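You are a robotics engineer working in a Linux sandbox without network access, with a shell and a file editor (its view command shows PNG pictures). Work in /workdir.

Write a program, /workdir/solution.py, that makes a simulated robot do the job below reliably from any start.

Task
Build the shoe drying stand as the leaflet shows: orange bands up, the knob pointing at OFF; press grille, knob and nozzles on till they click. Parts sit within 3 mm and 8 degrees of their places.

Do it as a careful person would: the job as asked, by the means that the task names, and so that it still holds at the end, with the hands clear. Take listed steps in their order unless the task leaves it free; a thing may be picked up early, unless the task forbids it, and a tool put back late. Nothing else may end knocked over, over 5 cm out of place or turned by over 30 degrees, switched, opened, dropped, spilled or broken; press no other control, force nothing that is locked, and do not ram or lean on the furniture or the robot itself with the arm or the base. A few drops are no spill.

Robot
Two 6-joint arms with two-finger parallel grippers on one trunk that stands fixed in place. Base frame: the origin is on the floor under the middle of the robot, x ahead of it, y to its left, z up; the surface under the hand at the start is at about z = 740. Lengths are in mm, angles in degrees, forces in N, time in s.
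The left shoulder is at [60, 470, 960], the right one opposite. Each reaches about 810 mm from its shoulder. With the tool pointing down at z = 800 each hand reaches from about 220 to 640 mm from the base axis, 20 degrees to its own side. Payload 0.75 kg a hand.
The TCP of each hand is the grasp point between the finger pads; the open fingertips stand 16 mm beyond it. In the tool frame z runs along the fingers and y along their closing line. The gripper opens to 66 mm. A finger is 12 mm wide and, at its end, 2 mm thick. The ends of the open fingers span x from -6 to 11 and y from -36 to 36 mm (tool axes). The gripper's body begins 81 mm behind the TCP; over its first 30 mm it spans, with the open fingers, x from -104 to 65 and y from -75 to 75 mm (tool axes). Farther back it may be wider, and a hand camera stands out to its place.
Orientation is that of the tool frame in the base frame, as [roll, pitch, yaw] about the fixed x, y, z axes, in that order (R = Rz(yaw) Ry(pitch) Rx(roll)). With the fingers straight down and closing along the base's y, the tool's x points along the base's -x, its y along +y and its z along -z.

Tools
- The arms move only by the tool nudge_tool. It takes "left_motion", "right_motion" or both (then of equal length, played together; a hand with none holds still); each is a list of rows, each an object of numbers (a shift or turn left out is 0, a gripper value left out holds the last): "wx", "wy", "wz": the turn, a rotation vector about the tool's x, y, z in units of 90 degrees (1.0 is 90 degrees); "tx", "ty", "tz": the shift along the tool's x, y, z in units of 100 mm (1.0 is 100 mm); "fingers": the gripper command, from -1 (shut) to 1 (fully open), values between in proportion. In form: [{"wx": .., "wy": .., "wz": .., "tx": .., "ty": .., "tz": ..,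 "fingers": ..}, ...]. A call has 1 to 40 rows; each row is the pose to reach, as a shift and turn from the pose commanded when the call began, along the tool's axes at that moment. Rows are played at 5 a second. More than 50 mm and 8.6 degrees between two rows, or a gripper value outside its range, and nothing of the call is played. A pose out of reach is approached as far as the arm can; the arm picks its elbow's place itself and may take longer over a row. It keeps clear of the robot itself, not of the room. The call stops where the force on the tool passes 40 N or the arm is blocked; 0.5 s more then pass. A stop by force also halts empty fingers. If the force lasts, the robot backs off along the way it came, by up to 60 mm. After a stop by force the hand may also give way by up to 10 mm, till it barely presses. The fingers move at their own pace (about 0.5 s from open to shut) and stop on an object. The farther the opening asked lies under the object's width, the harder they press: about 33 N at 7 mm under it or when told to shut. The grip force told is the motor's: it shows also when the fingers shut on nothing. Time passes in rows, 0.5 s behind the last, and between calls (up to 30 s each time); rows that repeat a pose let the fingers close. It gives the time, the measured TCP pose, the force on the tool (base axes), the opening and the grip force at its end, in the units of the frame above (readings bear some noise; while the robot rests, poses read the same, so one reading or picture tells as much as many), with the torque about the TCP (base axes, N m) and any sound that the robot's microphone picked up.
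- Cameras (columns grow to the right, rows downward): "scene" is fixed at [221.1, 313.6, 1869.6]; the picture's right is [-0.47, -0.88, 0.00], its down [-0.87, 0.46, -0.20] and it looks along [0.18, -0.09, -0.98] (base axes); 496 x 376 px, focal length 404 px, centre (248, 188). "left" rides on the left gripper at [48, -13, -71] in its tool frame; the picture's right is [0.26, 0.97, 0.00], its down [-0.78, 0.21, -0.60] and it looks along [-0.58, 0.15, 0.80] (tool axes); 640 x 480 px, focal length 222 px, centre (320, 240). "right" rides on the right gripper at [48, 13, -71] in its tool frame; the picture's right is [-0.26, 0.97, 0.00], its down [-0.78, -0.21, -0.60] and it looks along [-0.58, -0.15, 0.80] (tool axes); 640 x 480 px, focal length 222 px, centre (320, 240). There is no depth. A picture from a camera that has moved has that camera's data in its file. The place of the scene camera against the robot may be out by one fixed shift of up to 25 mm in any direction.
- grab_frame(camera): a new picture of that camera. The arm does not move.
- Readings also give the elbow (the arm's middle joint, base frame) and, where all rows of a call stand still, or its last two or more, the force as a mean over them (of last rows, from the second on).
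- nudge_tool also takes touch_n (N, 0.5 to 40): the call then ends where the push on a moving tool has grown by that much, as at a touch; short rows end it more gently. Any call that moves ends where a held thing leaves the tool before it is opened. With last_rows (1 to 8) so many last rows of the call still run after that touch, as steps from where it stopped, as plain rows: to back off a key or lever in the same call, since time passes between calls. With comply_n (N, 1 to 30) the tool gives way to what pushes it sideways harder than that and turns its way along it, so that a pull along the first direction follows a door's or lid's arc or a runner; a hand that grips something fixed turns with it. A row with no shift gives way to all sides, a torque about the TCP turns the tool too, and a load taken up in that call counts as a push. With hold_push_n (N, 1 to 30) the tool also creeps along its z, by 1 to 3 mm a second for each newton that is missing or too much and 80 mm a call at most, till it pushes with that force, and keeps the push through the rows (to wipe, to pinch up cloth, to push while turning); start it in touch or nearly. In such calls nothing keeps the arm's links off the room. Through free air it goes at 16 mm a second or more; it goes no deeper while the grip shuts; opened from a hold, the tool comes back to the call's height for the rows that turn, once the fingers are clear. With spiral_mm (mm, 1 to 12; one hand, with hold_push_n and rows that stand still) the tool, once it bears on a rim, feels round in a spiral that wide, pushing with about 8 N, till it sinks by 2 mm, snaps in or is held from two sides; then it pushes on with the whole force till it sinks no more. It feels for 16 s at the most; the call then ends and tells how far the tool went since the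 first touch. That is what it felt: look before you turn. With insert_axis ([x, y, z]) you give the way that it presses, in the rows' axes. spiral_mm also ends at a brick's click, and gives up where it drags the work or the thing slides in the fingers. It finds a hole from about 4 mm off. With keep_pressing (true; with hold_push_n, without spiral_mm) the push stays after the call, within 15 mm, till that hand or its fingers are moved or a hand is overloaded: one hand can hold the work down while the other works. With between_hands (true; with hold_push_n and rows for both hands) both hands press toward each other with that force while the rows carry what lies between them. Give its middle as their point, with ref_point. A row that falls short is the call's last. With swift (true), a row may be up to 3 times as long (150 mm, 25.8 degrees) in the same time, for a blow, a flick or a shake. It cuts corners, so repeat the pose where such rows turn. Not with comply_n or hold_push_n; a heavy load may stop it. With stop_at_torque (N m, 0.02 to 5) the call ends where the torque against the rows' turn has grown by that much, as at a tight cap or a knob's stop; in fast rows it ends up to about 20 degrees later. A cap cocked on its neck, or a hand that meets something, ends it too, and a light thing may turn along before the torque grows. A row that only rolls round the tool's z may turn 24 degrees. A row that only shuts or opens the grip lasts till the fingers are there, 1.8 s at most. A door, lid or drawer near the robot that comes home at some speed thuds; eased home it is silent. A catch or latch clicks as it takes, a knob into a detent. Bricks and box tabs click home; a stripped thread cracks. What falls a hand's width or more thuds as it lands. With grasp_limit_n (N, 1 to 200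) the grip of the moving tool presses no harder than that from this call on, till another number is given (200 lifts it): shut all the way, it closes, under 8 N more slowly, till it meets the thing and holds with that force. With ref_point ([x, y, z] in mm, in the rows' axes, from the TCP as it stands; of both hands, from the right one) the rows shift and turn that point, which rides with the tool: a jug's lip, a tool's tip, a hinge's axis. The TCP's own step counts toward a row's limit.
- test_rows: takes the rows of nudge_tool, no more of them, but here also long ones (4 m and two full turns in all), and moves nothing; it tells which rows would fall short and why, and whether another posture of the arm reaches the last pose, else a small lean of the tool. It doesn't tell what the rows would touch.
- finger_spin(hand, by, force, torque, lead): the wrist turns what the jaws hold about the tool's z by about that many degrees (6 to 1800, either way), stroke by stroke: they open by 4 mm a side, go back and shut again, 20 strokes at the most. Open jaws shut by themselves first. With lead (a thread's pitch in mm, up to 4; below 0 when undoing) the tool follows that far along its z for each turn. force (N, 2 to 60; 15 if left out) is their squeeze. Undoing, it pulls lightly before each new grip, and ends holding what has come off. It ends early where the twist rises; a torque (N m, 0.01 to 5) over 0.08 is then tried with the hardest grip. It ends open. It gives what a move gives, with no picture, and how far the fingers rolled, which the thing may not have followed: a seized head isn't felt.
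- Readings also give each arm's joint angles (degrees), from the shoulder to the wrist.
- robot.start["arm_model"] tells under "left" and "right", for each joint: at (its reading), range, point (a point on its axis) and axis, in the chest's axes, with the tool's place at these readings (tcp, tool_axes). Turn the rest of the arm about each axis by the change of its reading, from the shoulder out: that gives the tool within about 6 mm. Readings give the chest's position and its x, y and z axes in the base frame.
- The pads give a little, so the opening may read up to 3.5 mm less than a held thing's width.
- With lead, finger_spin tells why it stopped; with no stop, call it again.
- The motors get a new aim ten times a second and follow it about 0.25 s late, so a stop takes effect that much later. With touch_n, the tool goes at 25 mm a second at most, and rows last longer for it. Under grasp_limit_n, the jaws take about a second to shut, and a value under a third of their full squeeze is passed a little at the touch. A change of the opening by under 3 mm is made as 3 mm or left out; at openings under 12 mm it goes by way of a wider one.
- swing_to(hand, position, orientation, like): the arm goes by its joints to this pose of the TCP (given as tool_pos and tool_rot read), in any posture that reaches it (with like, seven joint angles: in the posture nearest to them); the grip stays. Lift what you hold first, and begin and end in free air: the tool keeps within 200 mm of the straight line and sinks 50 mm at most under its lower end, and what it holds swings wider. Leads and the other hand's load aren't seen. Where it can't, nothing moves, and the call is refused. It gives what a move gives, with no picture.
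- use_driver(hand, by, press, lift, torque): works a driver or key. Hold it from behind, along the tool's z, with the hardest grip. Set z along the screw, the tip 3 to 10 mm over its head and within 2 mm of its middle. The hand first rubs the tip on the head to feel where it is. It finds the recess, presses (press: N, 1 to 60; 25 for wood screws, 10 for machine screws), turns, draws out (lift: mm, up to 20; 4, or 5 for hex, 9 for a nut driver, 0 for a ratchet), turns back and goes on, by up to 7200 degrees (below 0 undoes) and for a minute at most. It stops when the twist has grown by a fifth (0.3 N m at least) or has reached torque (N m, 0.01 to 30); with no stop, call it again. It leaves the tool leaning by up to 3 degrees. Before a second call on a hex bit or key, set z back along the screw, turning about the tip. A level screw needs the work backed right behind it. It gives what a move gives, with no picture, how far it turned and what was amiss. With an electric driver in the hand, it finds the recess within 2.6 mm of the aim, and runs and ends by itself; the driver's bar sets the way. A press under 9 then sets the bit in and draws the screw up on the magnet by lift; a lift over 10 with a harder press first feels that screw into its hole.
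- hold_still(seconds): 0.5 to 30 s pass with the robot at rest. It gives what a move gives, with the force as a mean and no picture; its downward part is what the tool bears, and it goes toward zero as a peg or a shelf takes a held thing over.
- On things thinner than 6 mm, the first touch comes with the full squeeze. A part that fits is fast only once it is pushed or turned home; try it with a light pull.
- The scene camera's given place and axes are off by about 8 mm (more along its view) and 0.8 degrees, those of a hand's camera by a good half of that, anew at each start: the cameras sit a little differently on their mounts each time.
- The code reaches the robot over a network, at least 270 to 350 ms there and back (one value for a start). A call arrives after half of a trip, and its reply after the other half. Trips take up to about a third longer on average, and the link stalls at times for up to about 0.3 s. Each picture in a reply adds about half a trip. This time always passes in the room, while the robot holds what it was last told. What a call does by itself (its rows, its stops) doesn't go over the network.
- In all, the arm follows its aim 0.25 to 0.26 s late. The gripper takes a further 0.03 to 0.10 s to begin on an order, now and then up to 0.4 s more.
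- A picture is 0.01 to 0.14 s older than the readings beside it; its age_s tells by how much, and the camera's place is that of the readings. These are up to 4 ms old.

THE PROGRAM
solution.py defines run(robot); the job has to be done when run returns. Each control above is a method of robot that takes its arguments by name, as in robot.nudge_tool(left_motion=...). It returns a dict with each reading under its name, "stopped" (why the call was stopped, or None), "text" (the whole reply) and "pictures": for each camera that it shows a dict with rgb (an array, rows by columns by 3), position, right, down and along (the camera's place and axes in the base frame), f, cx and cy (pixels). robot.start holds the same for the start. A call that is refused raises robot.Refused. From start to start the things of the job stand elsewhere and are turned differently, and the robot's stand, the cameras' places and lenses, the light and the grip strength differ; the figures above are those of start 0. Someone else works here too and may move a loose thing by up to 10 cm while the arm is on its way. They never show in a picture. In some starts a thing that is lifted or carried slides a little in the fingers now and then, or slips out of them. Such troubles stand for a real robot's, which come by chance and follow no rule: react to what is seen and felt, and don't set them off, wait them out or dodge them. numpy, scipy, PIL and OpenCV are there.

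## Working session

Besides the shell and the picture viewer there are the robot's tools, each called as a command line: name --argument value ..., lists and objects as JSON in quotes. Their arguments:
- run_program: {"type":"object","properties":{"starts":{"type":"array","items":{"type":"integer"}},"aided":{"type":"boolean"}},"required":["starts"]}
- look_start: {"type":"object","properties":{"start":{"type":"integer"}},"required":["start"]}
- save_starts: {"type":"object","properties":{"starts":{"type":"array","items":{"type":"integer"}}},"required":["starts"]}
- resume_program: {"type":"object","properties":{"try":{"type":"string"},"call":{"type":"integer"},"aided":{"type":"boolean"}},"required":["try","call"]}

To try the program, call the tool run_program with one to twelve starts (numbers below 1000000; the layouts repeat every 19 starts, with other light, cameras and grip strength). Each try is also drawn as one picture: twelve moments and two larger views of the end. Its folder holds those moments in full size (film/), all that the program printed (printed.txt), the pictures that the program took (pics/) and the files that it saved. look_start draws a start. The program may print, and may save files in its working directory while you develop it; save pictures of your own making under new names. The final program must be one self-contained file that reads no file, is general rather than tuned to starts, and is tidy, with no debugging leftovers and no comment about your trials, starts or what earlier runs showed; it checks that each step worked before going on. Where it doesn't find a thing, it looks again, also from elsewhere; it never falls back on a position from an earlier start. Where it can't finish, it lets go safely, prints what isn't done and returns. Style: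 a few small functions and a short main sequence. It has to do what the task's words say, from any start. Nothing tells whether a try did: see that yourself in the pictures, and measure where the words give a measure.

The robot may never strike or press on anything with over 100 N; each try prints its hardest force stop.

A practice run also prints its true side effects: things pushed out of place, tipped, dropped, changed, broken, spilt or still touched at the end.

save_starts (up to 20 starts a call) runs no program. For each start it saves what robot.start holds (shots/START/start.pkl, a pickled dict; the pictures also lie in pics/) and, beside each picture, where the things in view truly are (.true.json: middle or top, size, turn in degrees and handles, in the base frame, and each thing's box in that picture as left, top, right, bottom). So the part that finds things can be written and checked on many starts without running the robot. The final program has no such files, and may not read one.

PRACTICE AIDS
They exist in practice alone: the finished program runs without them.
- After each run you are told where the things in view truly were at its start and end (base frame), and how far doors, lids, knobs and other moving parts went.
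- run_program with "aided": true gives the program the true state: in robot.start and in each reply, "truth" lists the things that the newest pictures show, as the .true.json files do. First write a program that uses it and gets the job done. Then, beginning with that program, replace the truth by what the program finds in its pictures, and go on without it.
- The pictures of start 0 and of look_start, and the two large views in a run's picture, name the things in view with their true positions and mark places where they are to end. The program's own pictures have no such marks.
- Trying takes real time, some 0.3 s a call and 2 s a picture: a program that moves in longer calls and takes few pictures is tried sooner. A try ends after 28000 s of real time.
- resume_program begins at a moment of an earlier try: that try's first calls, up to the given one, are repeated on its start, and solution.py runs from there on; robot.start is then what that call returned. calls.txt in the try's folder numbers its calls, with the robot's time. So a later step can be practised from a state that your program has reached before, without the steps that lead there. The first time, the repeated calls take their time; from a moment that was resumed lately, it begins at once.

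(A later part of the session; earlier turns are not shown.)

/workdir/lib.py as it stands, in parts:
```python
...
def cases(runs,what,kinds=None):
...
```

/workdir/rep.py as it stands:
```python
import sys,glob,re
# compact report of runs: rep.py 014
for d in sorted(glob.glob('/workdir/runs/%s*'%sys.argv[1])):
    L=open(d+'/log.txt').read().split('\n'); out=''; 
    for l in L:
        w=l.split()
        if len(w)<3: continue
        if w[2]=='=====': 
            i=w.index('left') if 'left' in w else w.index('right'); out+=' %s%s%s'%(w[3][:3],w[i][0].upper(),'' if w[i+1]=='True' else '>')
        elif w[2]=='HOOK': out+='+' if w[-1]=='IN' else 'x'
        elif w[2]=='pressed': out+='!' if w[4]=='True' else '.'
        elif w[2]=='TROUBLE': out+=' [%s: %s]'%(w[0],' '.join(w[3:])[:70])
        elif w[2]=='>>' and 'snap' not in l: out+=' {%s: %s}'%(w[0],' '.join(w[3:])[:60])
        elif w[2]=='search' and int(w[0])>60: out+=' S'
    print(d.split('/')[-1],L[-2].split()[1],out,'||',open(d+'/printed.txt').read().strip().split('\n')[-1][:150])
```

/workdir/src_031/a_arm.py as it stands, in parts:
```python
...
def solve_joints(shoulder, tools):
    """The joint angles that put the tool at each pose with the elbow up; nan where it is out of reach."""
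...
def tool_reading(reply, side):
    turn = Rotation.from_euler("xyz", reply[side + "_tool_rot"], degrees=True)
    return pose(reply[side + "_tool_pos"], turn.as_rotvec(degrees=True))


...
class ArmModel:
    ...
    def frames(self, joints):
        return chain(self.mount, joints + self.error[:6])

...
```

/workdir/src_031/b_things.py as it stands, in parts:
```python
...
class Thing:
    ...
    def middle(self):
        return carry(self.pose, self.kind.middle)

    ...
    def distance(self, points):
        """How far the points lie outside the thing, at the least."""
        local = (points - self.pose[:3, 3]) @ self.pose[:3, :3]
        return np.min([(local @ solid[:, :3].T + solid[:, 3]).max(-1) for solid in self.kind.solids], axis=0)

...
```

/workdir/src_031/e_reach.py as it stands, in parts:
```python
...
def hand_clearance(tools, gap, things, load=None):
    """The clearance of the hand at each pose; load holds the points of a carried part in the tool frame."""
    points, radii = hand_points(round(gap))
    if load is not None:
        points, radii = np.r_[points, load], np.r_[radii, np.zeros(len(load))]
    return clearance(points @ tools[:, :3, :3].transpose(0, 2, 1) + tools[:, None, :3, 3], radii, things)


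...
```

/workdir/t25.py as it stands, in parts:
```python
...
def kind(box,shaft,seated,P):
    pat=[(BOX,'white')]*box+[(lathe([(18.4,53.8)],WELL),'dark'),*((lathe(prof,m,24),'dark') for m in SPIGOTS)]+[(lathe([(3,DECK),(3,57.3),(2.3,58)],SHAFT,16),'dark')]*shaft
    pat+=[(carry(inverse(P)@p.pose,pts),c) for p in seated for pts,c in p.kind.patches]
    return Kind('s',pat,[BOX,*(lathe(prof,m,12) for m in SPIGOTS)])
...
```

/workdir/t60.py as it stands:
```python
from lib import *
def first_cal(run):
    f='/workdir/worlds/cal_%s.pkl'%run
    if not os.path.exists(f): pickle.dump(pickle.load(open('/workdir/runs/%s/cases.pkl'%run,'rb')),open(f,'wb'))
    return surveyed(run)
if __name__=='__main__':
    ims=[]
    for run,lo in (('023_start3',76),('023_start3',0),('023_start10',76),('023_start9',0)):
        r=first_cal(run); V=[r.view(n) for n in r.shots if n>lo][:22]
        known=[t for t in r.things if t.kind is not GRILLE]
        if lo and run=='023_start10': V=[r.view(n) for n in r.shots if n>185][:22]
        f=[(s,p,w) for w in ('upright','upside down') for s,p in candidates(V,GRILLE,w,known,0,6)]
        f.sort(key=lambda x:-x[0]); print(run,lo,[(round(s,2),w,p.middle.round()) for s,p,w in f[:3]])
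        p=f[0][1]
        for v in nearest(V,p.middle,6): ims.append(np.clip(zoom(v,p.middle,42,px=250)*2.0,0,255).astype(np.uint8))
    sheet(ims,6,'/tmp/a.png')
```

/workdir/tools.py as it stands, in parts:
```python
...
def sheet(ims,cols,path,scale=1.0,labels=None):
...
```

run_program --starts '[62,63,64,65,66,67,68,69,70,71,72,73]'

```text
start 62: the program did not end by itself; ended at 519 s after 177 calls; force stops 0; side effects: none; picture: runs/031_start62/film.png
truly, at the start (base frame, mm): drying stand base middle [447.0, 240.0, 778.0], turned 87.0 degrees; drip cup middle [541.0, 509.0, 747.0], turned -165.0 degrees; short air tube middle [597.0, -45.0, 782.0], turned 57.0 degrees; cedar insert middle [564.0, 313.0, 755.0], turned 123.0 degrees; drip cup middle [320.0, -51.0, 747.0], turned -145.0 degrees; short air tube middle [566.0, 259.0, 782.0], turned -131.0 degrees; cedar insert middle [292.0, 454.0, 755.0], turned 26.0 degrees; drip cup middle [449.0, 733.0, 747.0], turned -129.0 degrees; long air tube middle [569.0, -214.0, 805.0], turned -10.0 degrees; cedar insert middle [278.0, 31.0, 755.0], turned 78.0 degrees; drip cup middle [316.0, -167.0, 747.0], turned 177.0 degrees; long air tube middle [322.0, 307.0, 805.0], turned -103.0 degrees; cedar insert middle [354.0, -249.0, 755.0], turned -32.0 degrees; air filter middle [342.0, 29.0, 749.0], turned -77.0 degrees; air nozzle middle [489.0, 645.0, 761.0], turned 159.0 degrees; air nozzle middle [420.0, 498.0, 761.0], turned -59.0 degrees
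truly, at the end (base frame, mm): drying stand base middle [447.0, 240.0, 778.0], turned 87.0 degrees; drip cup middle [541.0, 509.0, 747.0], turned -165.0 degrees; short air tube middle [597.0, -45.0, 782.0], turned 57.0 degrees; cedar insert middle [564.0, 313.0, 755.0], turned 123.0 degrees; drip cup middle [320.0, -51.0, 747.0], turned -145.0 degrees; short air tube middle [566.0, 259.0, 782.0], turned -131.0 degrees; cedar insert middle [292.0, 454.0, 755.0], turned 26.0 degrees; drip cup middle [449.0, 733.0, 747.0], turned -129.0 degrees; long air tube middle [569.0, -214.0, 805.0], turned -10.0 degrees; cedar insert middle [278.0, 31.0, 755.0], turned 78.0 degrees; drip cup middle [408.0, 109.0, 793.0], turned -34.0 degrees; long air tube middle [322.0, 307.0, 805.0], turned -103.0 degrees; cedar insert middle [354.0, -249.0, 755.0], turned -32.0 degrees; air filter middle [482.0, 151.0, 795.0], turned -71.0 degrees; air nozzle middle [489.0, 645.0, 761.0], turned 159.0 degrees; air nozzle middle [420.0, 498.0, 761.0], turned -59.0 degrees
Trying again: the grille is not where it was.

start 63: the program ran to its end; ended at 1151 s after 462 calls; force stops 0; side effects: none; picture: runs/031_start63/film.png
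truly, at the start (base frame, mm): drying stand base middle [484.0, 319.0, 778.0], turned -88.0 degrees; drip cup middle [338.0, 707.0, 747.0], turned -114.0 degrees; short air tube middle [624.0, -15.0, 782.0], turned 80.0 degrees; cedar insert middle [339.0, 826.0, 755.0], turned 20.0 degrees; drip cup middle [328.0, 53.0, 747.0], turned 126.0 degrees; short air tube middle [712.0, 519.0, 782.0], turned -66.0 degrees; cedar insert middle [525.0, 755.0, 755.0], turned -99.0 degrees; drip cup middle [300.0, 611.0, 747.0], turned 54.0 degrees; long air tube middle [302.0, 182.0, 805.0], turned -49.0 degrees; cedar insert middle [308.0, 284.0, 755.0], turned 79.0 degrees; drip cup middle [331.0, -118.0, 747.0], turned -42.0 degrees; long air tube middle [793.0, 565.0, 805.0], turned -170.0 degrees; cedar insert middle [647.0, 124.0, 755.0], turned 153.0 degrees; air filter middle [620.0, 328.0, 749.0], turned -151.0 degrees; air nozzle middle [544.0, 546.0, 761.0], turned 111.0 degrees; air nozzle middle [514.0, 651.0, 761.0], turned -137.0 degrees
truly, at the end (base frame, mm): drying stand base middle [484.0, 319.0, 778.0], turned -88.0 degrees; drip cup middle [512.0, 452.0, 793.0], turned -112.0 degrees; short air tube middle [515.0, 364.0, 832.0], turned -130.0 degrees; drip cup middle [516.0, 276.0, 793.0], turned -154.0 degrees; short air tube middle [513.0, 452.0, 832.0], turned 28.0 degrees; drip cup middle [514.0, 365.0, 793.0], turned -85.0 degrees; long air tube middle [519.0, 188.0, 855.0], turned -88.0 degrees; drip cup middle [519.0, 188.0, 793.0], turned -63.0 degrees; long air tube middle [517.0, 277.0, 855.0], turned 88.0 degrees; air filter middle [442.0, 406.0, 795.0], turned -8.0 degrees; air nozzle middle [515.0, 364.0, 885.0], turned -157.0 degrees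; air nozzle middle [513.0, 452.0, 885.0], turned -116.0 degrees; air nozzle middle [519.0, 188.0, 930.0], turned -133.0 degrees; air nozzle middle [517.0, 276.0, 930.0], turned 105.0 degrees; filter grille middle [441.0, 406.0, 798.0], turned 70.0 degrees; timer knob middle [446.0, 230.0, 796.0], turned -90.0 degrees
Trying again: the nozzle is held badly.
The stand is built.

start 64: the program ran to its end; ended at 1373 s after 531 calls; force stops 0; side effects: none; picture: runs/031_start64/film.png
truly, at the start (base frame, mm): drying stand base middle [501.0, 234.0, 778.0], turned -93.0 degrees; drip cup middle [471.0, 689.0, 747.0], turned -45.0 degrees; short air tube middle [595.0, -7.0, 782.0], turned 154.0 degrees; cedar insert middle [370.0, 637.0, 755.0], turned 67.0 degrees; drip cup middle [398.0, -61.0, 747.0], turned -149.0 degrees; short air tube middle [663.0, 477.0, 782.0], turned 40.0 degrees; cedar insert middle [323.0, 280.0, 755.0], turned -43.0 degrees; drip cup middle [590.0, 479.0, 747.0], turned -5.0 degrees; long air tube middle [572.0, -150.0, 805.0], turned -96.0 degrees; cedar insert middle [639.0, -69.0, 755.0], turned 149.0 degrees; drip cup middle [385.0, -201.0, 747.0], turned -113.0 degrees; long air tube middle [479.0, 484.0, 805.0], turned 170.0 degrees; cedar insert middle [572.0, -229.0, 755.0], turned 12.0 degrees; air filter middle [415.0, 457.0, 749.0], turned 77.0 degrees; air nozzle middle [625.0, 377.0, 761.0], turned -93.0 degrees; air nozzle middle [570.0, 679.0, 761.0], turned -162.0 degrees
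truly, at the end (base frame, mm): drying stand base middle [499.0, 234.0, 778.0], turned -92.0 degrees; drip cup middle [537.0, 365.0, 793.0], turned -89.0 degrees; short air tube middle [533.0, 276.0, 832.0], turned -97.0 degrees; drip cup middle [530.0, 189.0, 793.0], turned -42.0 degrees; short air tube middle [538.0, 365.0, 832.0], turned 145.0 degrees; drip cup middle [533.0, 277.0, 793.0], turned -73.0 degrees; long air tube middle [526.0, 101.0, 855.0], turned -143.0 degrees; drip cup middle [525.0, 101.0, 793.0], turned -94.0 degrees; long air tube middle [529.0, 188.0, 855.0], turned 0.0 degrees; cedar insert middle [526.0, 100.0, 919.0], turned -49.0 degrees; air nozzle middle [533.0, 277.0, 885.0], turned -177.0 degrees; air nozzle middle [537.0, 365.0, 885.0], turned 89.0 degrees; air nozzle middle [530.0, 189.0, 931.0], turned -155.0 degrees; air nozzle middle [527.0, 102.0, 931.0], turned -110.0 degrees; filter grille middle [463.0, 324.0, 798.0], turned 22.0 degrees; timer knob middle [456.0, 148.0, 796.0], turned -92.0 degrees
Trying again: the cedar insert is not where it was.
The stand is built.

start 65: the program ran to its end; ended at 1270 s after 506 calls; force stops 0; side effects: none; picture: runs/031_start65/film.png
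truly, at the start (base frame, mm): drying stand base middle [577.0, 181.0, 778.0], turned -80.0 degrees; drip cup middle [363.0, 587.0, 747.0], turned 119.0 degrees; short air tube middle [298.0, 32.0, 782.0], turned 105.0 degrees; cedar insert middle [490.0, 489.0, 755.0], turned 75.0 degrees; drip cup middle [604.0, -83.0, 747.0], turned -62.0 degrees; short air tube middle [540.0, 464.0, 782.0], turned -10.0 degrees; cedar insert middle [363.0, 54.0, 755.0], turned -125.0 degrees; drip cup middle [327.0, 477.0, 747.0], turned 49.0 degrees; long air tube middle [418.0, -254.0, 805.0], turned -65.0 degrees; cedar insert middle [427.0, 76.0, 755.0], turned 130.0 degrees; drip cup middle [487.0, -166.0, 747.0], turned 169.0 degrees; long air tube middle [410.0, 282.0, 805.0], turned -5.0 degrees; cedar insert middle [309.0, 93.0, 755.0], turned 142.0 degrees; air filter middle [439.0, -89.0, 749.0], turned -97.0 degrees; air nozzle middle [569.0, 533.0, 761.0], turned 25.0 degrees; air nozzle middle [396.0, 385.0, 761.0], turned -17.0 degrees
truly, at the end (base frame, mm): drying stand base middle [577.0, 181.0, 778.0], turned -80.0 degrees; drip cup middle [586.0, 316.0, 793.0], turned -141.0 degrees; short air tube middle [601.0, 230.0, 832.0], turned -133.0 degrees; drip cup middle [615.0, 144.0, 793.0], turned 80.0 degrees; short air tube middle [586.0, 317.0, 832.0], turned 13.0 degrees; drip cup middle [600.0, 229.0, 793.0], turned 121.0 degrees; long air tube middle [631.0, 56.0, 855.0], turned 54.0 degrees; drip cup middle [631.0, 56.0, 793.0], turned -146.0 degrees; long air tube middle [616.0, 143.0, 855.0], turned -62.0 degrees; air filter middle [521.0, 261.0, 795.0], turned 159.0 degrees; air nozzle middle [585.0, 317.0, 885.0], turned 81.0 degrees; air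 nozzle middle [601.0, 229.0, 885.0], turned -149.0 degrees; air nozzle middle [616.0, 143.0, 930.0], turned 110.0 degrees; air nozzle middle [631.0, 56.0, 930.0], turned 155.0 degrees; filter grille middle [522.0, 261.0, 798.0], turned 47.0 degrees; timer knob middle [552.0, 87.0, 796.0], turned -79.0 degrees
The stand is built.

start 66: the program ran to its end; ended at 1374 s after 543 calls; force stops 0; side effects: none; picture: runs/031_start66/film.png
truly, at the start (base frame, mm): drying stand base middle [513.0, 225.0, 778.0], turned -90.0 degrees; drip cup middle [500.0, 709.0, 747.0], turned -68.0 degrees; short air tube middle [369.0, 69.0, 782.0], turned -6.0 degrees; cedar insert middle [359.0, 549.0, 755.0], turned 108.0 degrees; drip cup middle [438.0, -112.0, 747.0], turned -145.0 degrees; short air tube middle [554.0, 462.0, 782.0], turned 93.0 degrees; cedar insert middle [286.0, 355.0, 755.0], turned 143.0 degrees; drip cup middle [391.0, 460.0, 747.0], turned -128.0 degrees; long air tube middle [440.0, -221.0, 805.0], turned -41.0 degrees; cedar insert middle [380.0, 271.0, 755.0], turned -74.0 degrees; drip cup middle [620.0, -81.0, 747.0], turned 6.0 degrees; long air tube middle [670.0, 592.0, 805.0], turned -74.0 degrees; cedar insert middle [605.0, -208.0, 755.0], turned -54.0 degrees; air filter middle [303.0, 267.0, 749.0], turned -93.0 degrees; air nozzle middle [424.0, 575.0, 761.0], turned -108.0 degrees; air nozzle middle [642.0, 247.0, 761.0], turned -71.0 degrees
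truly, at the end (base frame, mm): drying stand base middle [513.0, 225.0, 778.0], turned -90.0 degrees; drip cup middle [545.0, 357.0, 793.0], turned -113.0 degrees; short air tube middle [545.0, 269.0, 832.0], turned -133.0 degrees; drip cup middle [545.0, 93.0, 793.0], turned 138.0 degrees; short air tube middle [546.0, 357.0, 832.0], turned -28.0 degrees; drip cup middle [545.0, 269.0, 793.0], turned 173.0 degrees; long air tube middle [545.0, 93.0, 855.0], turned -37.0 degrees; drip cup middle [545.0, 182.0, 793.0], turned 65.0 degrees; long air tube middle [545.0, 181.0, 855.0], turned -66.0 degrees; cedar insert middle [545.0, 92.0, 919.0], turned -66.0 degrees; air filter middle [474.0, 313.0, 795.0], turned -114.0 degrees; air nozzle middle [546.0, 357.0, 885.0], turned 90.0 degrees; air nozzle middle [545.0, 269.0, 886.0], turned -149.0 degrees; air nozzle middle [545.0, 181.0, 930.0], turned 89.0 degrees; air nozzle middle [545.0, 93.0, 931.0], turned -112.0 degrees; filter grille middle [473.0, 313.0, 798.0], turned -119.0 degrees
Trying again: the nozzle is not where it was.
The stand is built.

start 67: the program ran to its end; ended at 1321 s after 514 calls; force stops 0; side effects: none; picture: runs/031_start67/film.png
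truly, at the start (base frame, mm): drying stand base middle [552.0, 261.0, 778.0], turned 85.0 degrees; drip cup middle [360.0, 671.0, 747.0], turned 147.0 degrees; short air tube middle [668.0, -33.0, 782.0], turned -154.0 degrees; cedar insert middle [691.0, 463.0, 755.0], turned -17.0 degrees; drip cup middle [401.0, 97.0, 747.0], turned 79.0 degrees; short air tube middle [683.0, 183.0, 782.0], turned 66.0 degrees; cedar insert middle [606.0, 492.0, 755.0], turned -20.0 degrees; drip cup middle [484.0, 606.0, 747.0], turned 70.0 degrees; long air tube middle [413.0, -101.0, 805.0], turned -53.0 degrees; cedar insert middle [671.0, 120.0, 755.0], turned 7.0 degrees; drip cup middle [415.0, -15.0, 747.0], turned 121.0 degrees; long air tube middle [597.0, 658.0, 805.0], turned 10.0 degrees; cedar insert middle [312.0, -140.0, 755.0], turned 81.0 degrees; air filter middle [343.0, 232.0, 749.0], turned 89.0 degrees; air nozzle middle [692.0, 280.0, 761.0], turned -129.0 degrees; air nozzle middle [574.0, 559.0, 761.0], turned 119.0 degrees
truly, at the end (base frame, mm): drying stand base middle [552.0, 261.0, 778.0], turned 85.0 degrees; drip cup middle [532.0, 396.0, 793.0], turned 92.0 degrees; short air tube middle [508.0, 133.0, 832.0], turned 46.0 degrees; drip cup middle [516.0, 220.0, 793.0], turned 13.0 degrees; short air tube middle [516.0, 220.0, 832.0], turned 151.0 degrees; drip cup middle [524.0, 308.0, 793.0], turned 57.0 degrees; long air tube middle [524.0, 308.0, 855.0], turned 92.0 degrees; drip cup middle [509.0, 133.0, 793.0], turned -153.0 degrees; long air tube middle [532.0, 396.0, 855.0], turned 179.0 degrees; air filter middle [583.0, 171.0, 795.0], turned -14.0 degrees; air nozzle middle [524.0, 308.0, 930.0], turned 102.0 degrees; air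 nozzle middle [532.0, 395.0, 930.0], turned 83.0 degrees; air nozzle middle [508.0, 133.0, 886.0], turned -148.0 degrees; air nozzle middle [517.0, 220.0, 885.0], turned 180.0 degrees; filter grille middle [584.0, 170.0, 798.0], turned -105.0 degrees; timer knob middle [599.0, 345.0, 796.0], turned 84.0 degrees
Trying again: the nozzle is not where it was.
The stand is built.

start 68: the program ran to its end; ended at 1186 s after 473 calls; force stops 0; side effects: none; picture: runs/031_start68/film.png
truly, at the start (base frame, mm): drying stand base middle [511.0, 277.0, 778.0], turned -104.0 degrees; drip cup middle [294.0, 735.0, 747.0], turned 114.0 degrees; short air tube middle [446.0, -209.0, 782.0], turned -21.0 degrees; cedar insert middle [558.0, 687.0, 755.0], turned 24.0 degrees; drip cup middle [349.0, -33.0, 747.0], turned -17.0 degrees; short air tube middle [648.0, 636.0, 782.0], turned 78.0 degrees; cedar insert middle [394.0, 692.0, 755.0], turned -60.0 degrees; drip cup middle [433.0, 540.0, 747.0], turned -160.0 degrees; long air tube middle [273.0, 245.0, 805.0], turned 150.0 degrees; cedar insert middle [346.0, 263.0, 755.0], turned 23.0 degrees; drip cup middle [325.0, -171.0, 747.0], turned -161.0 degrees; long air tube middle [328.0, 599.0, 805.0], turned 63.0 degrees; cedar insert middle [333.0, 44.0, 755.0], turned -172.0 degrees; air filter middle [571.0, -49.0, 749.0], turned -57.0 degrees; air nozzle middle [582.0, 537.0, 761.0], turned -134.0 degrees; air nozzle middle [348.0, 472.0, 761.0], turned -170.0 degrees
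truly, at the end (base frame, mm): drying stand base middle [510.0, 277.0, 778.0], turned -104.0 degrees; drip cup middle [572.0, 398.0, 793.0], turned -1.0 degrees; short air tube middle [552.0, 312.0, 832.0], turned 95.0 degrees; drip cup middle [531.0, 227.0, 793.0], turned 60.0 degrees; short air tube middle [573.0, 398.0, 832.0], turned 142.0 degrees; drip cup middle [551.0, 313.0, 793.0], turned 149.0 degrees; long air tube middle [511.0, 141.0, 855.0], turned -153.0 degrees; drip cup middle [510.0, 141.0, 793.0], turned -52.0 degrees; long air tube middle [531.0, 227.0, 855.0], turned 159.0 degrees; air nozzle middle [573.0, 397.0, 885.0], turned 87.0 degrees; air nozzle middle [552.0, 312.0, 885.0], turned -160.0 degrees; air nozzle middle [531.0, 226.0, 930.0], turned 97.0 degrees; air nozzle middle [511.0, 141.0, 930.0], turned -129.0 degrees; filter grille middle [492.0, 372.0, 798.0], turned -1.0 degrees; timer knob middle [451.0, 201.0, 796.0], turned -104.0 degrees; stud block middle [495.0, -705.0, 750.0], turned -90.0 degrees
The stand is built.

start 69: the program ran to its end; ended at 1524 s after 607 calls; force stops 0; side effects: none; picture: runs/031_start69/film.png
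truly, at the start (base frame, mm): drying stand base middle [550.0, 125.0, 778.0], turned -84.0 degrees; drip cup middle [417.0, 361.0, 747.0], turned 145.0 degrees; short air tube middle [503.0, -308.0, 782.0], turned 29.0 degrees; cedar insert middle [409.0, 103.0, 755.0], turned 118.0 degrees; drip cup middle [421.0, -177.0, 747.0], turned -55.0 degrees; short air tube middle [572.0, 421.0, 782.0], turned -36.0 degrees; cedar insert middle [430.0, 245.0, 755.0], turned 87.0 degrees; drip cup middle [571.0, 495.0, 747.0], turned 19.0 degrees; long air tube middle [569.0, -152.0, 805.0], turned 178.0 degrees; cedar insert middle [615.0, -215.0, 755.0], turned 136.0 degrees; drip cup middle [414.0, -363.0, 747.0], turned -65.0 degrees; long air tube middle [568.0, 343.0, 805.0], turned -15.0 degrees; cedar insert middle [410.0, -16.0, 755.0], turned -93.0 degrees; air filter middle [585.0, -97.0, 749.0], turned -74.0 degrees; air nozzle middle [447.0, 480.0, 761.0], turned 28.0 degrees; air nozzle middle [745.0, 448.0, 761.0], turned -4.0 degrees
truly, at the end (base frame, mm): drying stand base middle [518.0, 111.0, 778.0], turned -79.0 degrees; drip cup middle [541.0, 160.0, 793.0], turned 166.0 degrees; short air tube middle [541.0, 160.0, 832.0], turned 114.0 degrees; drip cup middle [558.0, 74.0, 793.0], turned -54.0 degrees; short air tube middle [524.0, 246.0, 832.0], turned 29.0 degrees; drip cup middle [525.0, 247.0, 793.0], turned 53.0 degrees; long air tube middle [575.0, -13.0, 855.0], turned -107.0 degrees; drip cup middle [574.0, -13.0, 793.0], turned 65.0 degrees; long air tube middle [558.0, 74.0, 855.0], turned 1.0 degrees; cedar insert middle [557.0, 74.0, 919.0], turned -50.0 degrees; air filter middle [462.0, 189.0, 795.0], turned 150.0 degrees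; air nozzle middle [524.0, 247.0, 885.0], turned 100.0 degrees; air nozzle middle [542.0, 160.0, 886.0], turned -155.0 degrees; air nozzle middle [558.0, 74.0, 931.0], turned -159.0 degrees; air nozzle middle [575.0, -12.0, 930.0], turned -155.0 degrees; filter grille middle [462.0, 190.0, 798.0], turned 49.0 degrees
Trying again: the left arm was stopped: stopped in row 2 (left hand): the arm was blocked; the commanded pose is now the measured one.
The stand is built.

start 70: the program ran to its end; ended at 1329 s after 506 calls; force stops 0; side effects: none; picture: runs/031_start70/film.png
truly, at the start (base frame, mm): drying stand base middle [560.0, 129.0, 778.0], turned -71.0 degrees; drip cup middle [331.0, 541.0, 747.0], turned -104.0 degrees; short air tube middle [577.0, -349.0, 782.0], turned -116.0 degrees; cedar insert middle [722.0, 437.0, 755.0], turned 102.0 degrees; drip cup middle [592.0, -166.0, 747.0], turned 48.0 degrees; short air tube middle [376.0, 377.0, 782.0], turned 58.0 degrees; cedar insert middle [439.0, 548.0, 755.0], turned -160.0 degrees; drip cup middle [515.0, 602.0, 747.0], turned 94.0 degrees; long air tube middle [331.0, 135.0, 805.0], turned -25.0 degrees; cedar insert middle [387.0, -143.0, 755.0], turned -64.0 degrees; drip cup middle [401.0, -215.0, 747.0], turned -5.0 degrees; long air tube middle [538.0, 459.0, 805.0], turned -124.0 degrees; cedar insert middle [319.0, -249.0, 755.0], turned 118.0 degrees; air filter middle [307.0, -23.0, 749.0], turned 40.0 degrees; air nozzle middle [571.0, 379.0, 761.0], turned 113.0 degrees; air nozzle middle [483.0, 387.0, 761.0], turned 177.0 degrees
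truly, at the end (base frame, mm): drying stand base middle [558.0, 130.0, 778.0], turned -71.0 degrees; drip cup middle [546.0, 265.0, 793.0], turned -114.0 degrees; short air tube middle [574.0, 181.0, 832.0], turned 142.0 degrees; drip cup middle [631.0, 16.0, 793.0], turned 33.0 degrees; short air tube middle [547.0, 265.0, 832.0], turned -138.0 degrees; drip cup middle [574.0, 182.0, 793.0], turned 167.0 degrees; long air tube middle [631.0, 15.0, 855.0], turned -82.0 degrees; drip cup middle [603.0, 99.0, 793.0], turned -92.0 degrees; long air tube middle [603.0, 98.0, 855.0], turned 100.0 degrees; air nozzle middle [574.0, 182.0, 886.0], turned -159.0 degrees; air nozzle middle [546.0, 265.0, 885.0], turned 64.0 degrees; air nozzle middle [632.0, 16.0, 931.0], turned -163.0 degrees; air nozzle middle [603.0, 99.0, 930.0], turned -160.0 degrees; filter grille middle [492.0, 201.0, 798.0], turned -138.0 degrees; timer knob middle [549.0, 34.0, 796.0], turned -71.0 degrees; folded teal t-shirt middle [470.0, 900.0, 771.0], turned -89.0 degrees
Trying again: the nozzle is held badly.
The stand is built.

start 71: the program ran to its end; ended at 1369 s after 532 calls; force stops 0; side effects: none; picture: runs/031_start71/film.png
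truly, at the start (base frame, mm): drying stand base middle [561.0, 132.0, 778.0], turned 65.0 degrees; drip cup middle [468.0, 402.0, 747.0], turned 176.0 degrees; short air tube middle [303.0, 21.0, 782.0], turned -75.0 degrees; cedar insert middle [433.0, 569.0, 755.0], turned 108.0 degrees; drip cup middle [550.0, -111.0, 747.0], turned -7.0 degrees; short air tube middle [450.0, 512.0, 782.0], turned 178.0 degrees; cedar insert middle [575.0, 413.0, 755.0], turned -138.0 degrees; drip cup middle [318.0, 443.0, 747.0], turned 140.0 degrees; long air tube middle [343.0, -59.0, 805.0], turned -62.0 degrees; cedar insert middle [318.0, 115.0, 755.0], turned -64.0 degrees; drip cup middle [393.0, -184.0, 747.0], turned 48.0 degrees; long air tube middle [375.0, 521.0, 805.0], turned -5.0 degrees; cedar insert middle [335.0, 239.0, 755.0], turned 174.0 degrees; air filter middle [272.0, 233.0, 749.0], turned 176.0 degrees; air nozzle middle [623.0, 487.0, 761.0], turned -81.0 degrees; air nozzle middle [520.0, 489.0, 761.0], turned -152.0 degrees
truly, at the end (base frame, mm): drying stand base middle [560.0, 132.0, 778.0], turned 65.0 degrees; drip cup middle [586.0, 265.0, 793.0], turned -48.0 degrees; short air tube middle [475.0, 26.0, 832.0], turned 10.0 degrees; drip cup middle [512.0, 106.0, 793.0], turned -56.0 degrees; short air tube middle [512.0, 105.0, 832.0], turned 27.0 degrees; drip cup middle [549.0, 186.0, 793.0], turned 36.0 degrees; long air tube middle [549.0, 185.0, 855.0], turned -87.0 degrees; drip cup middle [475.0, 26.0, 793.0], turned -98.0 degrees; long air tube middle [587.0, 265.0, 855.0], turned -93.0 degrees; air filter middle [559.0, 34.0, 795.0], turned -18.0 degrees; air nozzle middle [587.0, 265.0, 930.0], turned 83.0 degrees; air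 nozzle middle [550.0, 186.0, 931.0], turned -136.0 degrees; air nozzle middle [512.0, 105.0, 885.0], turned -50.0 degrees; air nozzle middle [476.0, 26.0, 886.0], turned -168.0 degrees; filter grille middle [559.0, 35.0, 798.0], turned -154.0 degrees; timer knob middle [633.0, 195.0, 796.0], turned 66.0 degrees
Trying again: the left arm was stopped: stopped in row 8 (left hand): the held thing left the tool; the commanded pose is now the measured one.
The stand is built.

start 72: the program ran to its end; ended at 1448 s after 551 calls; force stops 0; side effects: none; picture: runs/031_start72/film.png
truly, at the start (base frame, mm): drying stand base middle [529.0, 210.0, 778.0], turned -94.0 degrees; drip cup middle [439.0, 693.0, 747.0], turned -113.0 degrees; short air tube middle [602.0, -144.0, 782.0], turned -128.0 degrees; cedar insert middle [517.0, 533.0, 755.0], turned -84.0 degrees; drip cup middle [515.0, -206.0, 747.0], turned 46.0 degrees; short air tube middle [314.0, 371.0, 782.0], turned 150.0 degrees; cedar insert middle [442.0, 545.0, 755.0], turned 61.0 degrees; drip cup middle [373.0, 509.0, 747.0], turned 156.0 degrees; long air tube middle [490.0, -63.0, 805.0], turned 150.0 degrees; cedar insert middle [354.0, -241.0, 755.0], turned 7.0 degrees; drip cup middle [410.0, -15.0, 747.0], turned 15.0 degrees; long air tube middle [403.0, 376.0, 805.0], turned -163.0 degrees; cedar insert middle [317.0, 46.0, 755.0], turned -64.0 degrees; air filter middle [489.0, 471.0, 749.0], turned 156.0 degrees; air nozzle middle [746.0, 608.0, 761.0], turned -19.0 degrees; air nozzle middle [339.0, 676.0, 761.0], turned -62.0 degrees
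truly, at the end (base frame, mm): drying stand base middle [529.0, 210.0, 778.0], turned -94.0 degrees; drip cup middle [570.0, 340.0, 793.0], turned 139.0 degrees; short air tube middle [564.0, 252.0, 832.0], turned 131.0 degrees; drip cup middle [552.0, 76.0, 793.0], turned -9.0 degrees; short air tube middle [570.0, 340.0, 832.0], turned -73.0 degrees; drip cup middle [564.0, 252.0, 793.0], turned 161.0 degrees; long air tube middle [551.0, 76.0, 855.0], turned -175.0 degrees; cedar insert middle [550.0, 77.0, 919.0], turned -90.0 degrees; drip cup middle [558.0, 164.0, 793.0], turned 53.0 degrees; long air tube middle [558.0, 164.0, 855.0], turned -133.0 degrees; air filter middle [496.0, 300.0, 795.0], turned 146.0 degrees; air nozzle middle [564.0, 252.0, 886.0], turned -174.0 degrees; air nozzle middle [570.0, 340.0, 885.0], turned 83.0 degrees; air nozzle middle [552.0, 77.0, 931.0], turned -156.0 degrees; air nozzle middle [558.0, 164.0, 930.0], turned 130.0 degrees; filter grille middle [495.0, 301.0, 798.0], turned -127.0 degrees
Trying again: the nozzle is not where it was.
The stand is built.

start 73: the program ran to its end; ended at 1159 s after 456 calls; force stops 0; side effects: none; picture: runs/031_start73/film.png
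truly, at the start (base frame, mm): drying stand base middle [520.0, 114.0, 778.0], turned -92.0 degrees; drip cup middle [671.0, 372.0, 747.0], turned 154.0 degrees; short air tube middle [402.0, -138.0, 782.0], turned -37.0 degrees; cedar insert middle [383.0, 534.0, 755.0], turned -167.0 degrees; drip cup middle [377.0, -261.0, 747.0], turned -86.0 degrees; short air tube middle [628.0, 451.0, 782.0], turned 65.0 degrees; cedar insert middle [522.0, 331.0, 755.0], turned -14.0 degrees; drip cup middle [378.0, 302.0, 747.0], turned 26.0 degrees; long air tube middle [486.0, -150.0, 805.0], turned -120.0 degrees; cedar insert middle [333.0, 75.0, 755.0], turned 24.0 degrees; drip cup middle [400.0, -342.0, 747.0], turned 9.0 degrees; long air tube middle [459.0, 499.0, 805.0], turned 174.0 degrees; cedar insert middle [548.0, -120.0, 755.0], turned 158.0 degrees; air filter middle [386.0, 17.0, 749.0], turned -17.0 degrees; air nozzle middle [526.0, 501.0, 761.0], turned 126.0 degrees; air nozzle middle [686.0, 190.0, 761.0], turned -170.0 degrees
truly, at the end (base frame, mm): drying stand base middle [520.0, 114.0, 778.0], turned -92.0 degrees; drip cup middle [557.0, 244.0, 793.0], turned 24.0 degrees; short air tube middle [553.0, 157.0, 832.0], turned 56.0 degrees; drip cup middle [549.0, 69.0, 793.0], turned 60.0 degrees; drip cup middle [553.0, 157.0, 793.0], turned 102.0 degrees; long air tube middle [547.0, -19.0, 855.0], turned -20.0 degrees; cedar insert middle [549.0, 70.0, 919.0], turned 57.0 degrees; drip cup middle [546.0, -19.0, 793.0], turned -174.0 degrees; long air tube middle [550.0, 69.0, 855.0], turned 177.0 degrees; cedar insert middle [547.0, -18.0, 919.0], turned -178.0 degrees; air filter middle [484.0, 203.0, 795.0], turned 137.0 degrees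; air nozzle middle [556.0, 245.0, 885.0], turned -134.0 degrees; air nozzle middle [553.0, 157.0, 886.0], turned -171.0 degrees; air nozzle middle [547.0, -19.0, 930.0], turned -122.0 degrees; air nozzle middle [550.0, 69.0, 931.0], turned -163.0 degrees; filter grille middle [483.0, 204.0, 798.0], turned -134.0 degrees
The stand is built.
```

```bash
cd /workdir; python rep.py 031 2>&1 | cut -c1-460 | head -30; echo; tail -12 runs/031_start62/log.txt | cut -c1-200; tail -5 runs/031_start62/calls.txt; cat runs/031_start62/printed.txt | tail; ls -la --time-style=full-iso runs/031_start62 runs/031_start63 runs/031_start64 | cut -c20-120; dmesg 2>/dev/null | tail -5; free -m
```

```text
031_start62 t518  filL+. griL [72: the grille is not where it was] S griL+! knoL+! driR+. || Trying again: the grille is not where it was.
031_start63 t1142  filL+. griL+.! knoL+! driL+. driL+. driL+. driL+. shoL+. shoR> shoL+. lonL+. lonL+. cedL+. cedL+. cedL+. cedL {316: the left forearm leant on something, up to 5 N} {317: the left forearm leant on something, up to 11 N} {318: the left forearm leant on something, up to 20 N} {319: the left forearm leant on something, up to 24 N} {320: the left forearm leant on something, up to 24 N} {321: the left forearm leant on something, up to 21 N}+. 
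031_start64 t1365  filL+. griL+.! knoL+.! driL+. driL+. driL+. driR> driL+. shoL+. shoL+. lonL+. lonRx+. cedL+. cedL [290: the cedar insert is not where it was] S cedL+. cedR> cedL+. cedR> cedL+. nozL+! nozL> nozL+.! nozL+! nozR+.! || The stand is built.
031_start65 t1259  filR> filL+... griL+.! knoL+...! driL+. driL+. driR> driL+. driR> driL+... shoL+. shoL+. lonL+. lonR> lonL+. cedL+. cedL+. cedL+. cedL+. nozL+! nozL+! nozR> nozL+! nozR> nozL+! || The stand is built.
031_start66 t1366  filL+. griL+! knoR> knoL+! driL+. driL+. driR> driL+. driR> driL+. shoL+. shoL+. lonL+. lonR> lonL+. cedL+. cedL+. cedL+. cedR> cedL+. nozL+! nozL> nozL+! nozL+.! nozL [470: the nozzle is not where it was] S nozR+.! || The stand is built.
031_start67 t1315  filL+. griL+.! knoL+! driL+. driL+. driL+. driL+. shoR> shoL+. shoL+. lonL+. lonL+. cedL+. cedL+. cedL+. cedL+. nozR+.! nozR> nozL [381: the nozzle is not where it was] S nozL+! nozL> nozL+! nozLx+! || The stand is built.
031_start68 t1176  filR> filL+. griL+! knoL+! driL+. driL+. driL+. driR> driL+. shoL+. shoR> shoL+. lonL+. lonL+. cedL+. cedL+. cedL+. cedL+. nozL+! nozL> nozL+.! nozL+! nozR> nozL+! || The stand is built.
031_start69 t1517  cedL> {67: stopped in row 2 (left hand): the arm was blocked; the comma} [67: the left arm was stopped: stopped in row 2 (left hand): the arm was bl] lonR> filR> filL+. griL+! knoL> knoL+! driL+. driL+. driR> driL+. driR+. shoL+. shoR> shoL+. lonL+. lonR+. cedL+. cedL+. cedL+. cedRx+. nozL+! nozL> nozL+! nozR+! nozR> nozR+.! || The stand is built.
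031_start70 t1319  filL+. griL+.! knoL> knoLx+..! driL+. driL+. driR> driL+. driR> driL+... shoL+. shoR> shoL+. lonL+. lonL+. cedL+. cedL+. cedL+. cedR> cedL+. nozL [410: the nozzle is held badly] nozL+! nozL+.! nozL+! nozR+.! || The stand is built.
031_start71 t1362  filL+. griL+.! knoL> knoL+.! driR+. driR> driL+. driL+. driL+. shoL+. shoL+. lonL+. lonL+. cedL+. cedL+. cedL+. cedL+. nozR+.! nozR> nozL {398: heard: thud | stopped in row 8 (left hand): the held thing l} [398: the left arm was stopped: stopped in row 8 (left hand): the held thing] S nozL> nozL+.! nozL+.! nozL+! || The stand is built.
031_start72 t1440  filL+. griL+.! knoL+! driL+. driL+. driL+. driR> driL+. shoL+. shoR> shoL+. lonL+. lonL+. cedL+. cedL+. cedL+. cedR> cedL+. nozL+! nozL> nozL+! nozR> nozL [440: the nozzle is not where it was] S nozR> nozL+.! nozR+.! || The stand is built.
031_start73 t1152  filL+. griL+.! knoL+.! driL+. driL+. driR> driL+. driR+. shoL+. shoL+. lonL+. lonR+. cedL+. cedL+. cedL+. cedR+. nozL+.! nozL+.! nozR+.! nozR> nozR+.! || The stand is built.

157 t461 ===== drip cup right True 0.98 39.00 39.00
160 t481 refit [-0.   -0.07 -0.11] 0.85
162 t484 refit [-0.    0.27 -0.16] 0.88
165 t490 closed [0.96 0.22 0.47] 54.30
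165 t490 best turn 0 0.57
165 t490 tilt 0 0.27 14.72
168 t500 in hand [-0.02 -0.62  0.23] [ 0.12 -0.14  1.12] 0.88
168 t500 stand [ 0.07  0.1  -0.5 ] 0.71
171 t508 HOOK drip cup 0 [ 4.1 -0.5  7.7] [-1.7 -0.5 -3.3] [ 0.2 -0.2 -6.4] IN
172 t511 down 2.16
174 t515 pressed 5 False -0.35
177 t518 on seat [0.79 0.77 0.66 0.37 0.3  0.24 0.2  0.15 0.09] [ 0.75 -0.9   0.33]
173 513.3 s nudge_tool
174 514.8 s nudge_tool
175 516.0 s nudge_tool
176 518.1 s nudge_tool
177 518.5 s grab_frame
Trying again: the grille is not where it was.


t agent     4096 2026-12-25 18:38:10.017287597 +0000 .
t agent     4096 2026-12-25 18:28:10.197262298 +0000 ..
t agent     3920 1970-01-01 00:00:00.000000000 +0000 calls.txt
t agent    41946 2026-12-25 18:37:41.357286389 +0000 cases.pkl
t agent     4096 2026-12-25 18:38:09.993287596 +0000 film
t agent  1261135 1970-01-01 00:00:00.000000000 +0000 film.png
t agent     3013 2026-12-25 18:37:41.429286392 +0000 log.txt
t agent     4096 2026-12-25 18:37:41.336622246 +0000 pics
t agent       46 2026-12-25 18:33:49.509276610 +0000 printed.txt
t agent 60833820 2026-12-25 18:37:41.353286388 +0000 rec.pkl
t agent    86720 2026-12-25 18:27:29.632935562 +0000 solution.py



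t agent      4096 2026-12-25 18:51:21.553320983 +0000 .
t agent      4096 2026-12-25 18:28:10.197262298 +0000 ..
t agent     10532 1970-01-01 00:00:00.000000000 +0000 calls.txt
t agent    172449 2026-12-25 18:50:30.053318811 +0000 cases.pkl
t agent      4096 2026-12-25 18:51:21.401320977 +0000 film
t agent   1255437 1970-01-01 00:00:00.000000000 +0000 film.png
t agent     12518 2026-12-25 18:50:30.849318845 +0000 log.txt
t agent     12288 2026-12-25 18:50:30.041019996 +0000 pics
t agent        60 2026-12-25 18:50:30.849318845 +0000 printed.txt
t agent 110276837 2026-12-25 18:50:35.933319059 +0000 rec.pkl
t agent     86720 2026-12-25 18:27:29.773179752 +0000 solution.py



t agent      4096 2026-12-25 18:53:34.057326572 +0000 .
t agent      4096 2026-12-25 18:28:10.197262298 +0000 ..
t agent     12213 1970-01-01 00:00:00.000000000 +0000 calls.txt
t agent    175985 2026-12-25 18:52:52.629324825 +0000 cases.pkl
t agent      4096 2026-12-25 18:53:33.993326569 +0000 film
t agent   1261381 1970-01-01 00:00:00.000000000 +0000 film.png
t agent     12736 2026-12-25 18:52:53.461324860 +0000 log.txt
t agent     12288 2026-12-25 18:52:52.611818580 +0000 pics
t agent        72 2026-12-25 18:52:53.465324860 +0000 printed.txt
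t agent 132541158 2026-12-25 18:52:56.177771641 +0000 rec.pkl
t agent     86720 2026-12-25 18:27:45.849894081 +0000 solution.py
               total        used        free      shared  buff/cache   available
Mem:            3984         373        3415          13         439        3611
Swap:              0           0           0
```

```bash
cd /workdir && grep -v "joints allow" runs/031_start63/log.txt | awk '$1>=306 && $1<=324' | cut -c1-220; echo; grep -v "joints allow" runs/031_start69/log.txt | awk '$1>=48 && $1<=90' | cut -c1-220; echo; grep -v "joints allow" runs/031_start71/log.txt | awk '$1>=380 && $1<=470' | cut -c1-200; grep -l "leant\|lean" runs/02[0-267]*/log.txt runs/03*/log.txt
```

```text
307 t760 pressed 5 False 0.25
310 t763 on seat [0.52 0.53 0.24 0.17 0.24] [0.59 3.03 0.32]
310 t763 ===== cedar insert left True 4.25 39.00 39.00
312 t770 refit [ 0.   -0.27 -0.26] 0.79
315 t774 refit [-0.    0.02  0.15] 0.80
316 t776    >> the left forearm leant on something, up to 5 N
317 t778    >> the left forearm leant on something, up to 11 N
318 t779    >> the left forearm leant on something, up to 20 N
319 t780    >> the left forearm leant on something, up to 24 N
320 t782    >> the left forearm leant on something, up to 24 N
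320 t782 closed [ 1.72 -0.34  7.73] 22.40
320 t782 best turn 0 0.34
320 t782 tilt 0 0.00 16.17
321 t788    >> the left forearm leant on something, up to 21 N
322 t788 in hand [-0.21  0.67  0.08] [ 0.26 -0.23  0.31] 0.75
322 t788 stand [-0.15  0.71 -0.34] 0.73

50 t166 refit [-0.   -0.28 -0.  ] 0.67
52 t168 refit [-0.    0.31 -0.24] 0.73
54 t172 closed [ 0.63 -0.41 -0.59] 22.40
54 t172 best turn 0 0.00
56 t174 in hand [-0.   -0.15 -0.04] [-0.22 -0.24  0.27] 0.66
60 t182 rests [-0.01 -0.1  -0.  ] 0.69
60 t182 better stand [-39. -13.   0.] 18.03 41.36
60 t182 slide left 2.45 21.00
67 t210    >> stopped in row 2 (left hand): the arm was blocked; the commanded pose is now the measured one
67 t210 TROUBLE the left arm was stopped: stopped in row 2 (left hand): the arm was blocked; the commanded pose is now the measured one 

380 t956 refit [-0.88  0.05  0.32] 0.74
383 t962 closed [-0.54 -0.28 -1.53] 38.10
383 t962 best turn 0 0.07
385 t967 in hand [-0.27 -0.68  0.37] [ 0.81 -0.3   0.34] 0.75
389 t977 rests [-0.03  4.94 -0.  ] 0.75
389 t977 ===== nozzle left True 1.08 33.00 57.00
392 t993 refit [-0.06 -0.18 -0.31] 0.78
394 t996 refit [ 1.31 -0.1   0.44] 0.63
397 t1001 closed [-0.88 -0.8  -0.74] 39.20
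397 t1001 best turn 0 0.82
397 t1001 tilt -180 0.11 6.54
398 t1004    >> heard: thud | stopped in row 8 (left hand): the held thing left the tool; the commanded pose is now the measured one
398 t1004 TROUBLE the left arm was stopped: stopped in row 8 (left hand): the held thing left the tool; the commanded pose is now the measured one 
448 t1136 base again 0.02 0.37 [-359.75  686.  ]
448 t1136 stand [-0.02  0.8   0.38] 0.61
448 t1136 on seat [-0.03 -0.   -0.06 -0.11 -0.12 -0.08] [0.47 3.37 1.81]
448 t1136 search nozzle [0.68 0.39 0.39 0.36 0.27 0.25 0.25] 0
448 t1136 ===== nozzle left False 30.28 40.83 9.00
451 t1172 refit [-6.45  0.55  2.79] 0.59
453 t1175 refit [-0.44  1.16  1.14] 0.62
455 t1179 closed [-0.69 -0.98  0.56] 39.80
455 t1179 best turn 0 0.02
457 t1186 in hand [-0.14 15.15 -0.13] [-8.44 -0.1   2.13] 0.49
457 t1186 best turn 0 1.79
459 t1191 in hand [ 0.93 -0.08  0.6 ] [ 0.08 -0.07 -0.65] 0.72
463 t1201 rests [ 3.45 -3.58 -0.  ] 0.58
463 t1201 ===== nozzle left True 0.90 42.00 48.00
465 t1206 refit [-0.52 -0.39 -0.01] 0.59
467 t1208 refit [-1.25  0.09 -0.25] 0.50
470 t1214 closed [-0.23  0.43 -0.67] 38.50
470 t1214 best turn 0 0.50
470 t1214 tilt -180 1.93 4.07
runs/020_start19/log.txt
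runs/031_start63/log.txt
```

```bash
cd /workdir; grep "leant" runs/020_start19/log.txt | head -5 | cut -c1-200; cat > t77.py <<'E'
from t60 import *
run='031_start63'; r=first_cal(run)
c=[c for c in cases([run],'hand') if c['n']==322][0]; m=r.models['left']
for n in (311,313,314,316,317,318,319,320):
    rep=r.calls[n-1][2]
    if 'left_tool_pos' not in rep: continue
    q=solve_joints(m.shoulder,tool_reading(rep,'left')); F=m.frames(q)
    fore=np.linspace(F[2][:3,3],F[4][:3,3],31); hand=np.linspace(F[4][:3,3],F[6][:3,3],21)
    d=sorted((t.distance(fore).min(),t.kind.name,t.middle.round(),t.distance(fore).argmin()) for t in c['T'])[:2]
    print(n,F[6][:3,3].round(),'wrist',F[4][:3,3].round(),'elbow',F[2][:3,3].round(),q.round(),[(round(a),b,cc,k) for a,b,cc,k in d], round(hand_clearance(F[6][None],40,c['T'])[0],1))
print(r.calls[317][2]['text'][-400:])
sheet([r.calls[n-1][2]['pictures']['left']['rgb'].astype(np.uint8) for n in (312,315)],2,'/tmp/a.png')
E
rm -f /tmp/a.png; python t77.py | cut -c1-300; ls runs/031_start63/film
```

```text
611 t1567    >> the left wrist leant on something, up to 4 N
612 t1568    >> the left wrist leant on something, up to 4 N
00_0s.png
01_48s.png
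02_74s.png
03_123s.png
04_194s.png
05_291s.png
06_361s.png
07_509s.png
08_633s.png
09_877s.png
10_1032s.png
11_1151s.pngTraceback (most recent call last):
  File "/workdir/t77.py", line 9, in <module>
    d=sorted((t.distance(fore).min(),t.kind.name,t.middle.round(),t.distance(fore).argmin()) for t in c['T'])[:2]
      ~~~~~~^^^^^^^^^^^^^^^^^^^^^^^^^^^^^^^^^^^^^^^^^^^^^^^^^^^^^^^^^^^^^^^^^^^^^^^^^^^^^^^^^^^^^^^^^^^^^^^^^
ValueError: The truth value of an array with more than one element is ambiguous. Use a.any() or a.all()
```

```bash
cd /workdir && sed -i 's/t.middle.round(),t.distance/tuple(t.middle.round().tolist()),t.distance/' t77.py; rm -f /tmp/a.png; python t77.py | cut -c1-300
```

```text
311 [642. 124. 844.] wrist [ 585.  236. 1000.] elbow [ 318.  357. 1067.] [-25.  58.  45. -28.  50.  52.] [(74, 'cedar insert', (517.0, 274.0, 919.0), np.int64(26)), (80, 'long tube', (517.0, 274.0, 855.0), np.int64(30))] 19.6
313 [643. 123. 801.] wrist [585. 236. 956.] elbow [ 325.  354. 1046.] [-25.  62.  46. -31.  46.  55.] [(40, 'cedar insert', (517.0, 274.0, 919.0), np.int64(24)), (44, 'long tube', (517.0, 274.0, 855.0), np.int64(28))] 12.3
314 [644. 124. 797.] wrist [585. 236. 952.] elbow [ 325.  354. 1044.] [-25.  63.  46. -31.  46.  56.] [(36, 'cedar insert', (517.0, 274.0, 919.0), np.int64(24)), (41, 'long tube', (517.0, 274.0, 855.0), np.int64(27))] 12.3
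316 [646. 123. 782.] wrist [586. 235. 936.] elbow [ 328.  352. 1034.] [-25.  65.  45. -32.  44.  57.] [(23, 'cedar insert', (517.0, 274.0, 919.0), np.int64(24)), (29, 'long tube', (517.0, 274.0, 855.0), np.int64(26))] 13.2
317 [647. 122. 782.] wrist [587. 236. 936.] elbow [ 328.  353. 1033.] [-25.  65.  44. -32.  44.  57.] [(23, 'cedar insert', (517.0, 274.0, 919.0), np.int64(24)), (29, 'long tube', (517.0, 274.0, 855.0), np.int64(26))] 13.4
318 [647. 122. 782.] wrist [586. 236. 935.] elbow [ 328.  353. 1033.] [-25.  65.  45. -32.  44.  57.] [(23, 'cedar insert', (517.0, 274.0, 919.0), np.int64(24)), (29, 'long tube', (517.0, 274.0, 855.0), np.int64(26))] 13.1
319 [646. 124. 780.] wrist [586. 236. 935.] elbow [ 328.  353. 1034.] [-25.  65.  45. -32.  44.  57.] [(23, 'cedar insert', (517.0, 274.0, 919.0), np.int64(24)), (29, 'long tube', (517.0, 274.0, 855.0), np.int64(26))] 12.7
320 [645. 124. 780.] wrist [586. 236. 935.] elbow [ 328.  353. 1034.] [-25.  65.  45. -31.  44.  56.] [(23, 'cedar insert', (517.0, 274.0, 919.0), np.int64(24)), (29, 'long tube', (517.0, 274.0, 855.0), np.int64(26))] 12.8
t_torque: [0.01, 0.01, -0.02]
right_finger_gap: 47.6
right_finger_force: 0.2
right_joint angles: [2.2, -17.7, 0.0, 108.1, -4.6, 87.0, 1.9]
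right_elbow: [25.0, -471.0, 1263.9]
left joints allow a turn about the tool's z of: [110.0, -230.0]
the left forearm leant on something, up to 20 N
chest position: [-0.2, -0.1, 960.0]
chest axes: [[1.0, 0.0, 0.0004], [0.0, 1.0, 0.0002], [-0.0004, -0.0002, 1.0]]
```

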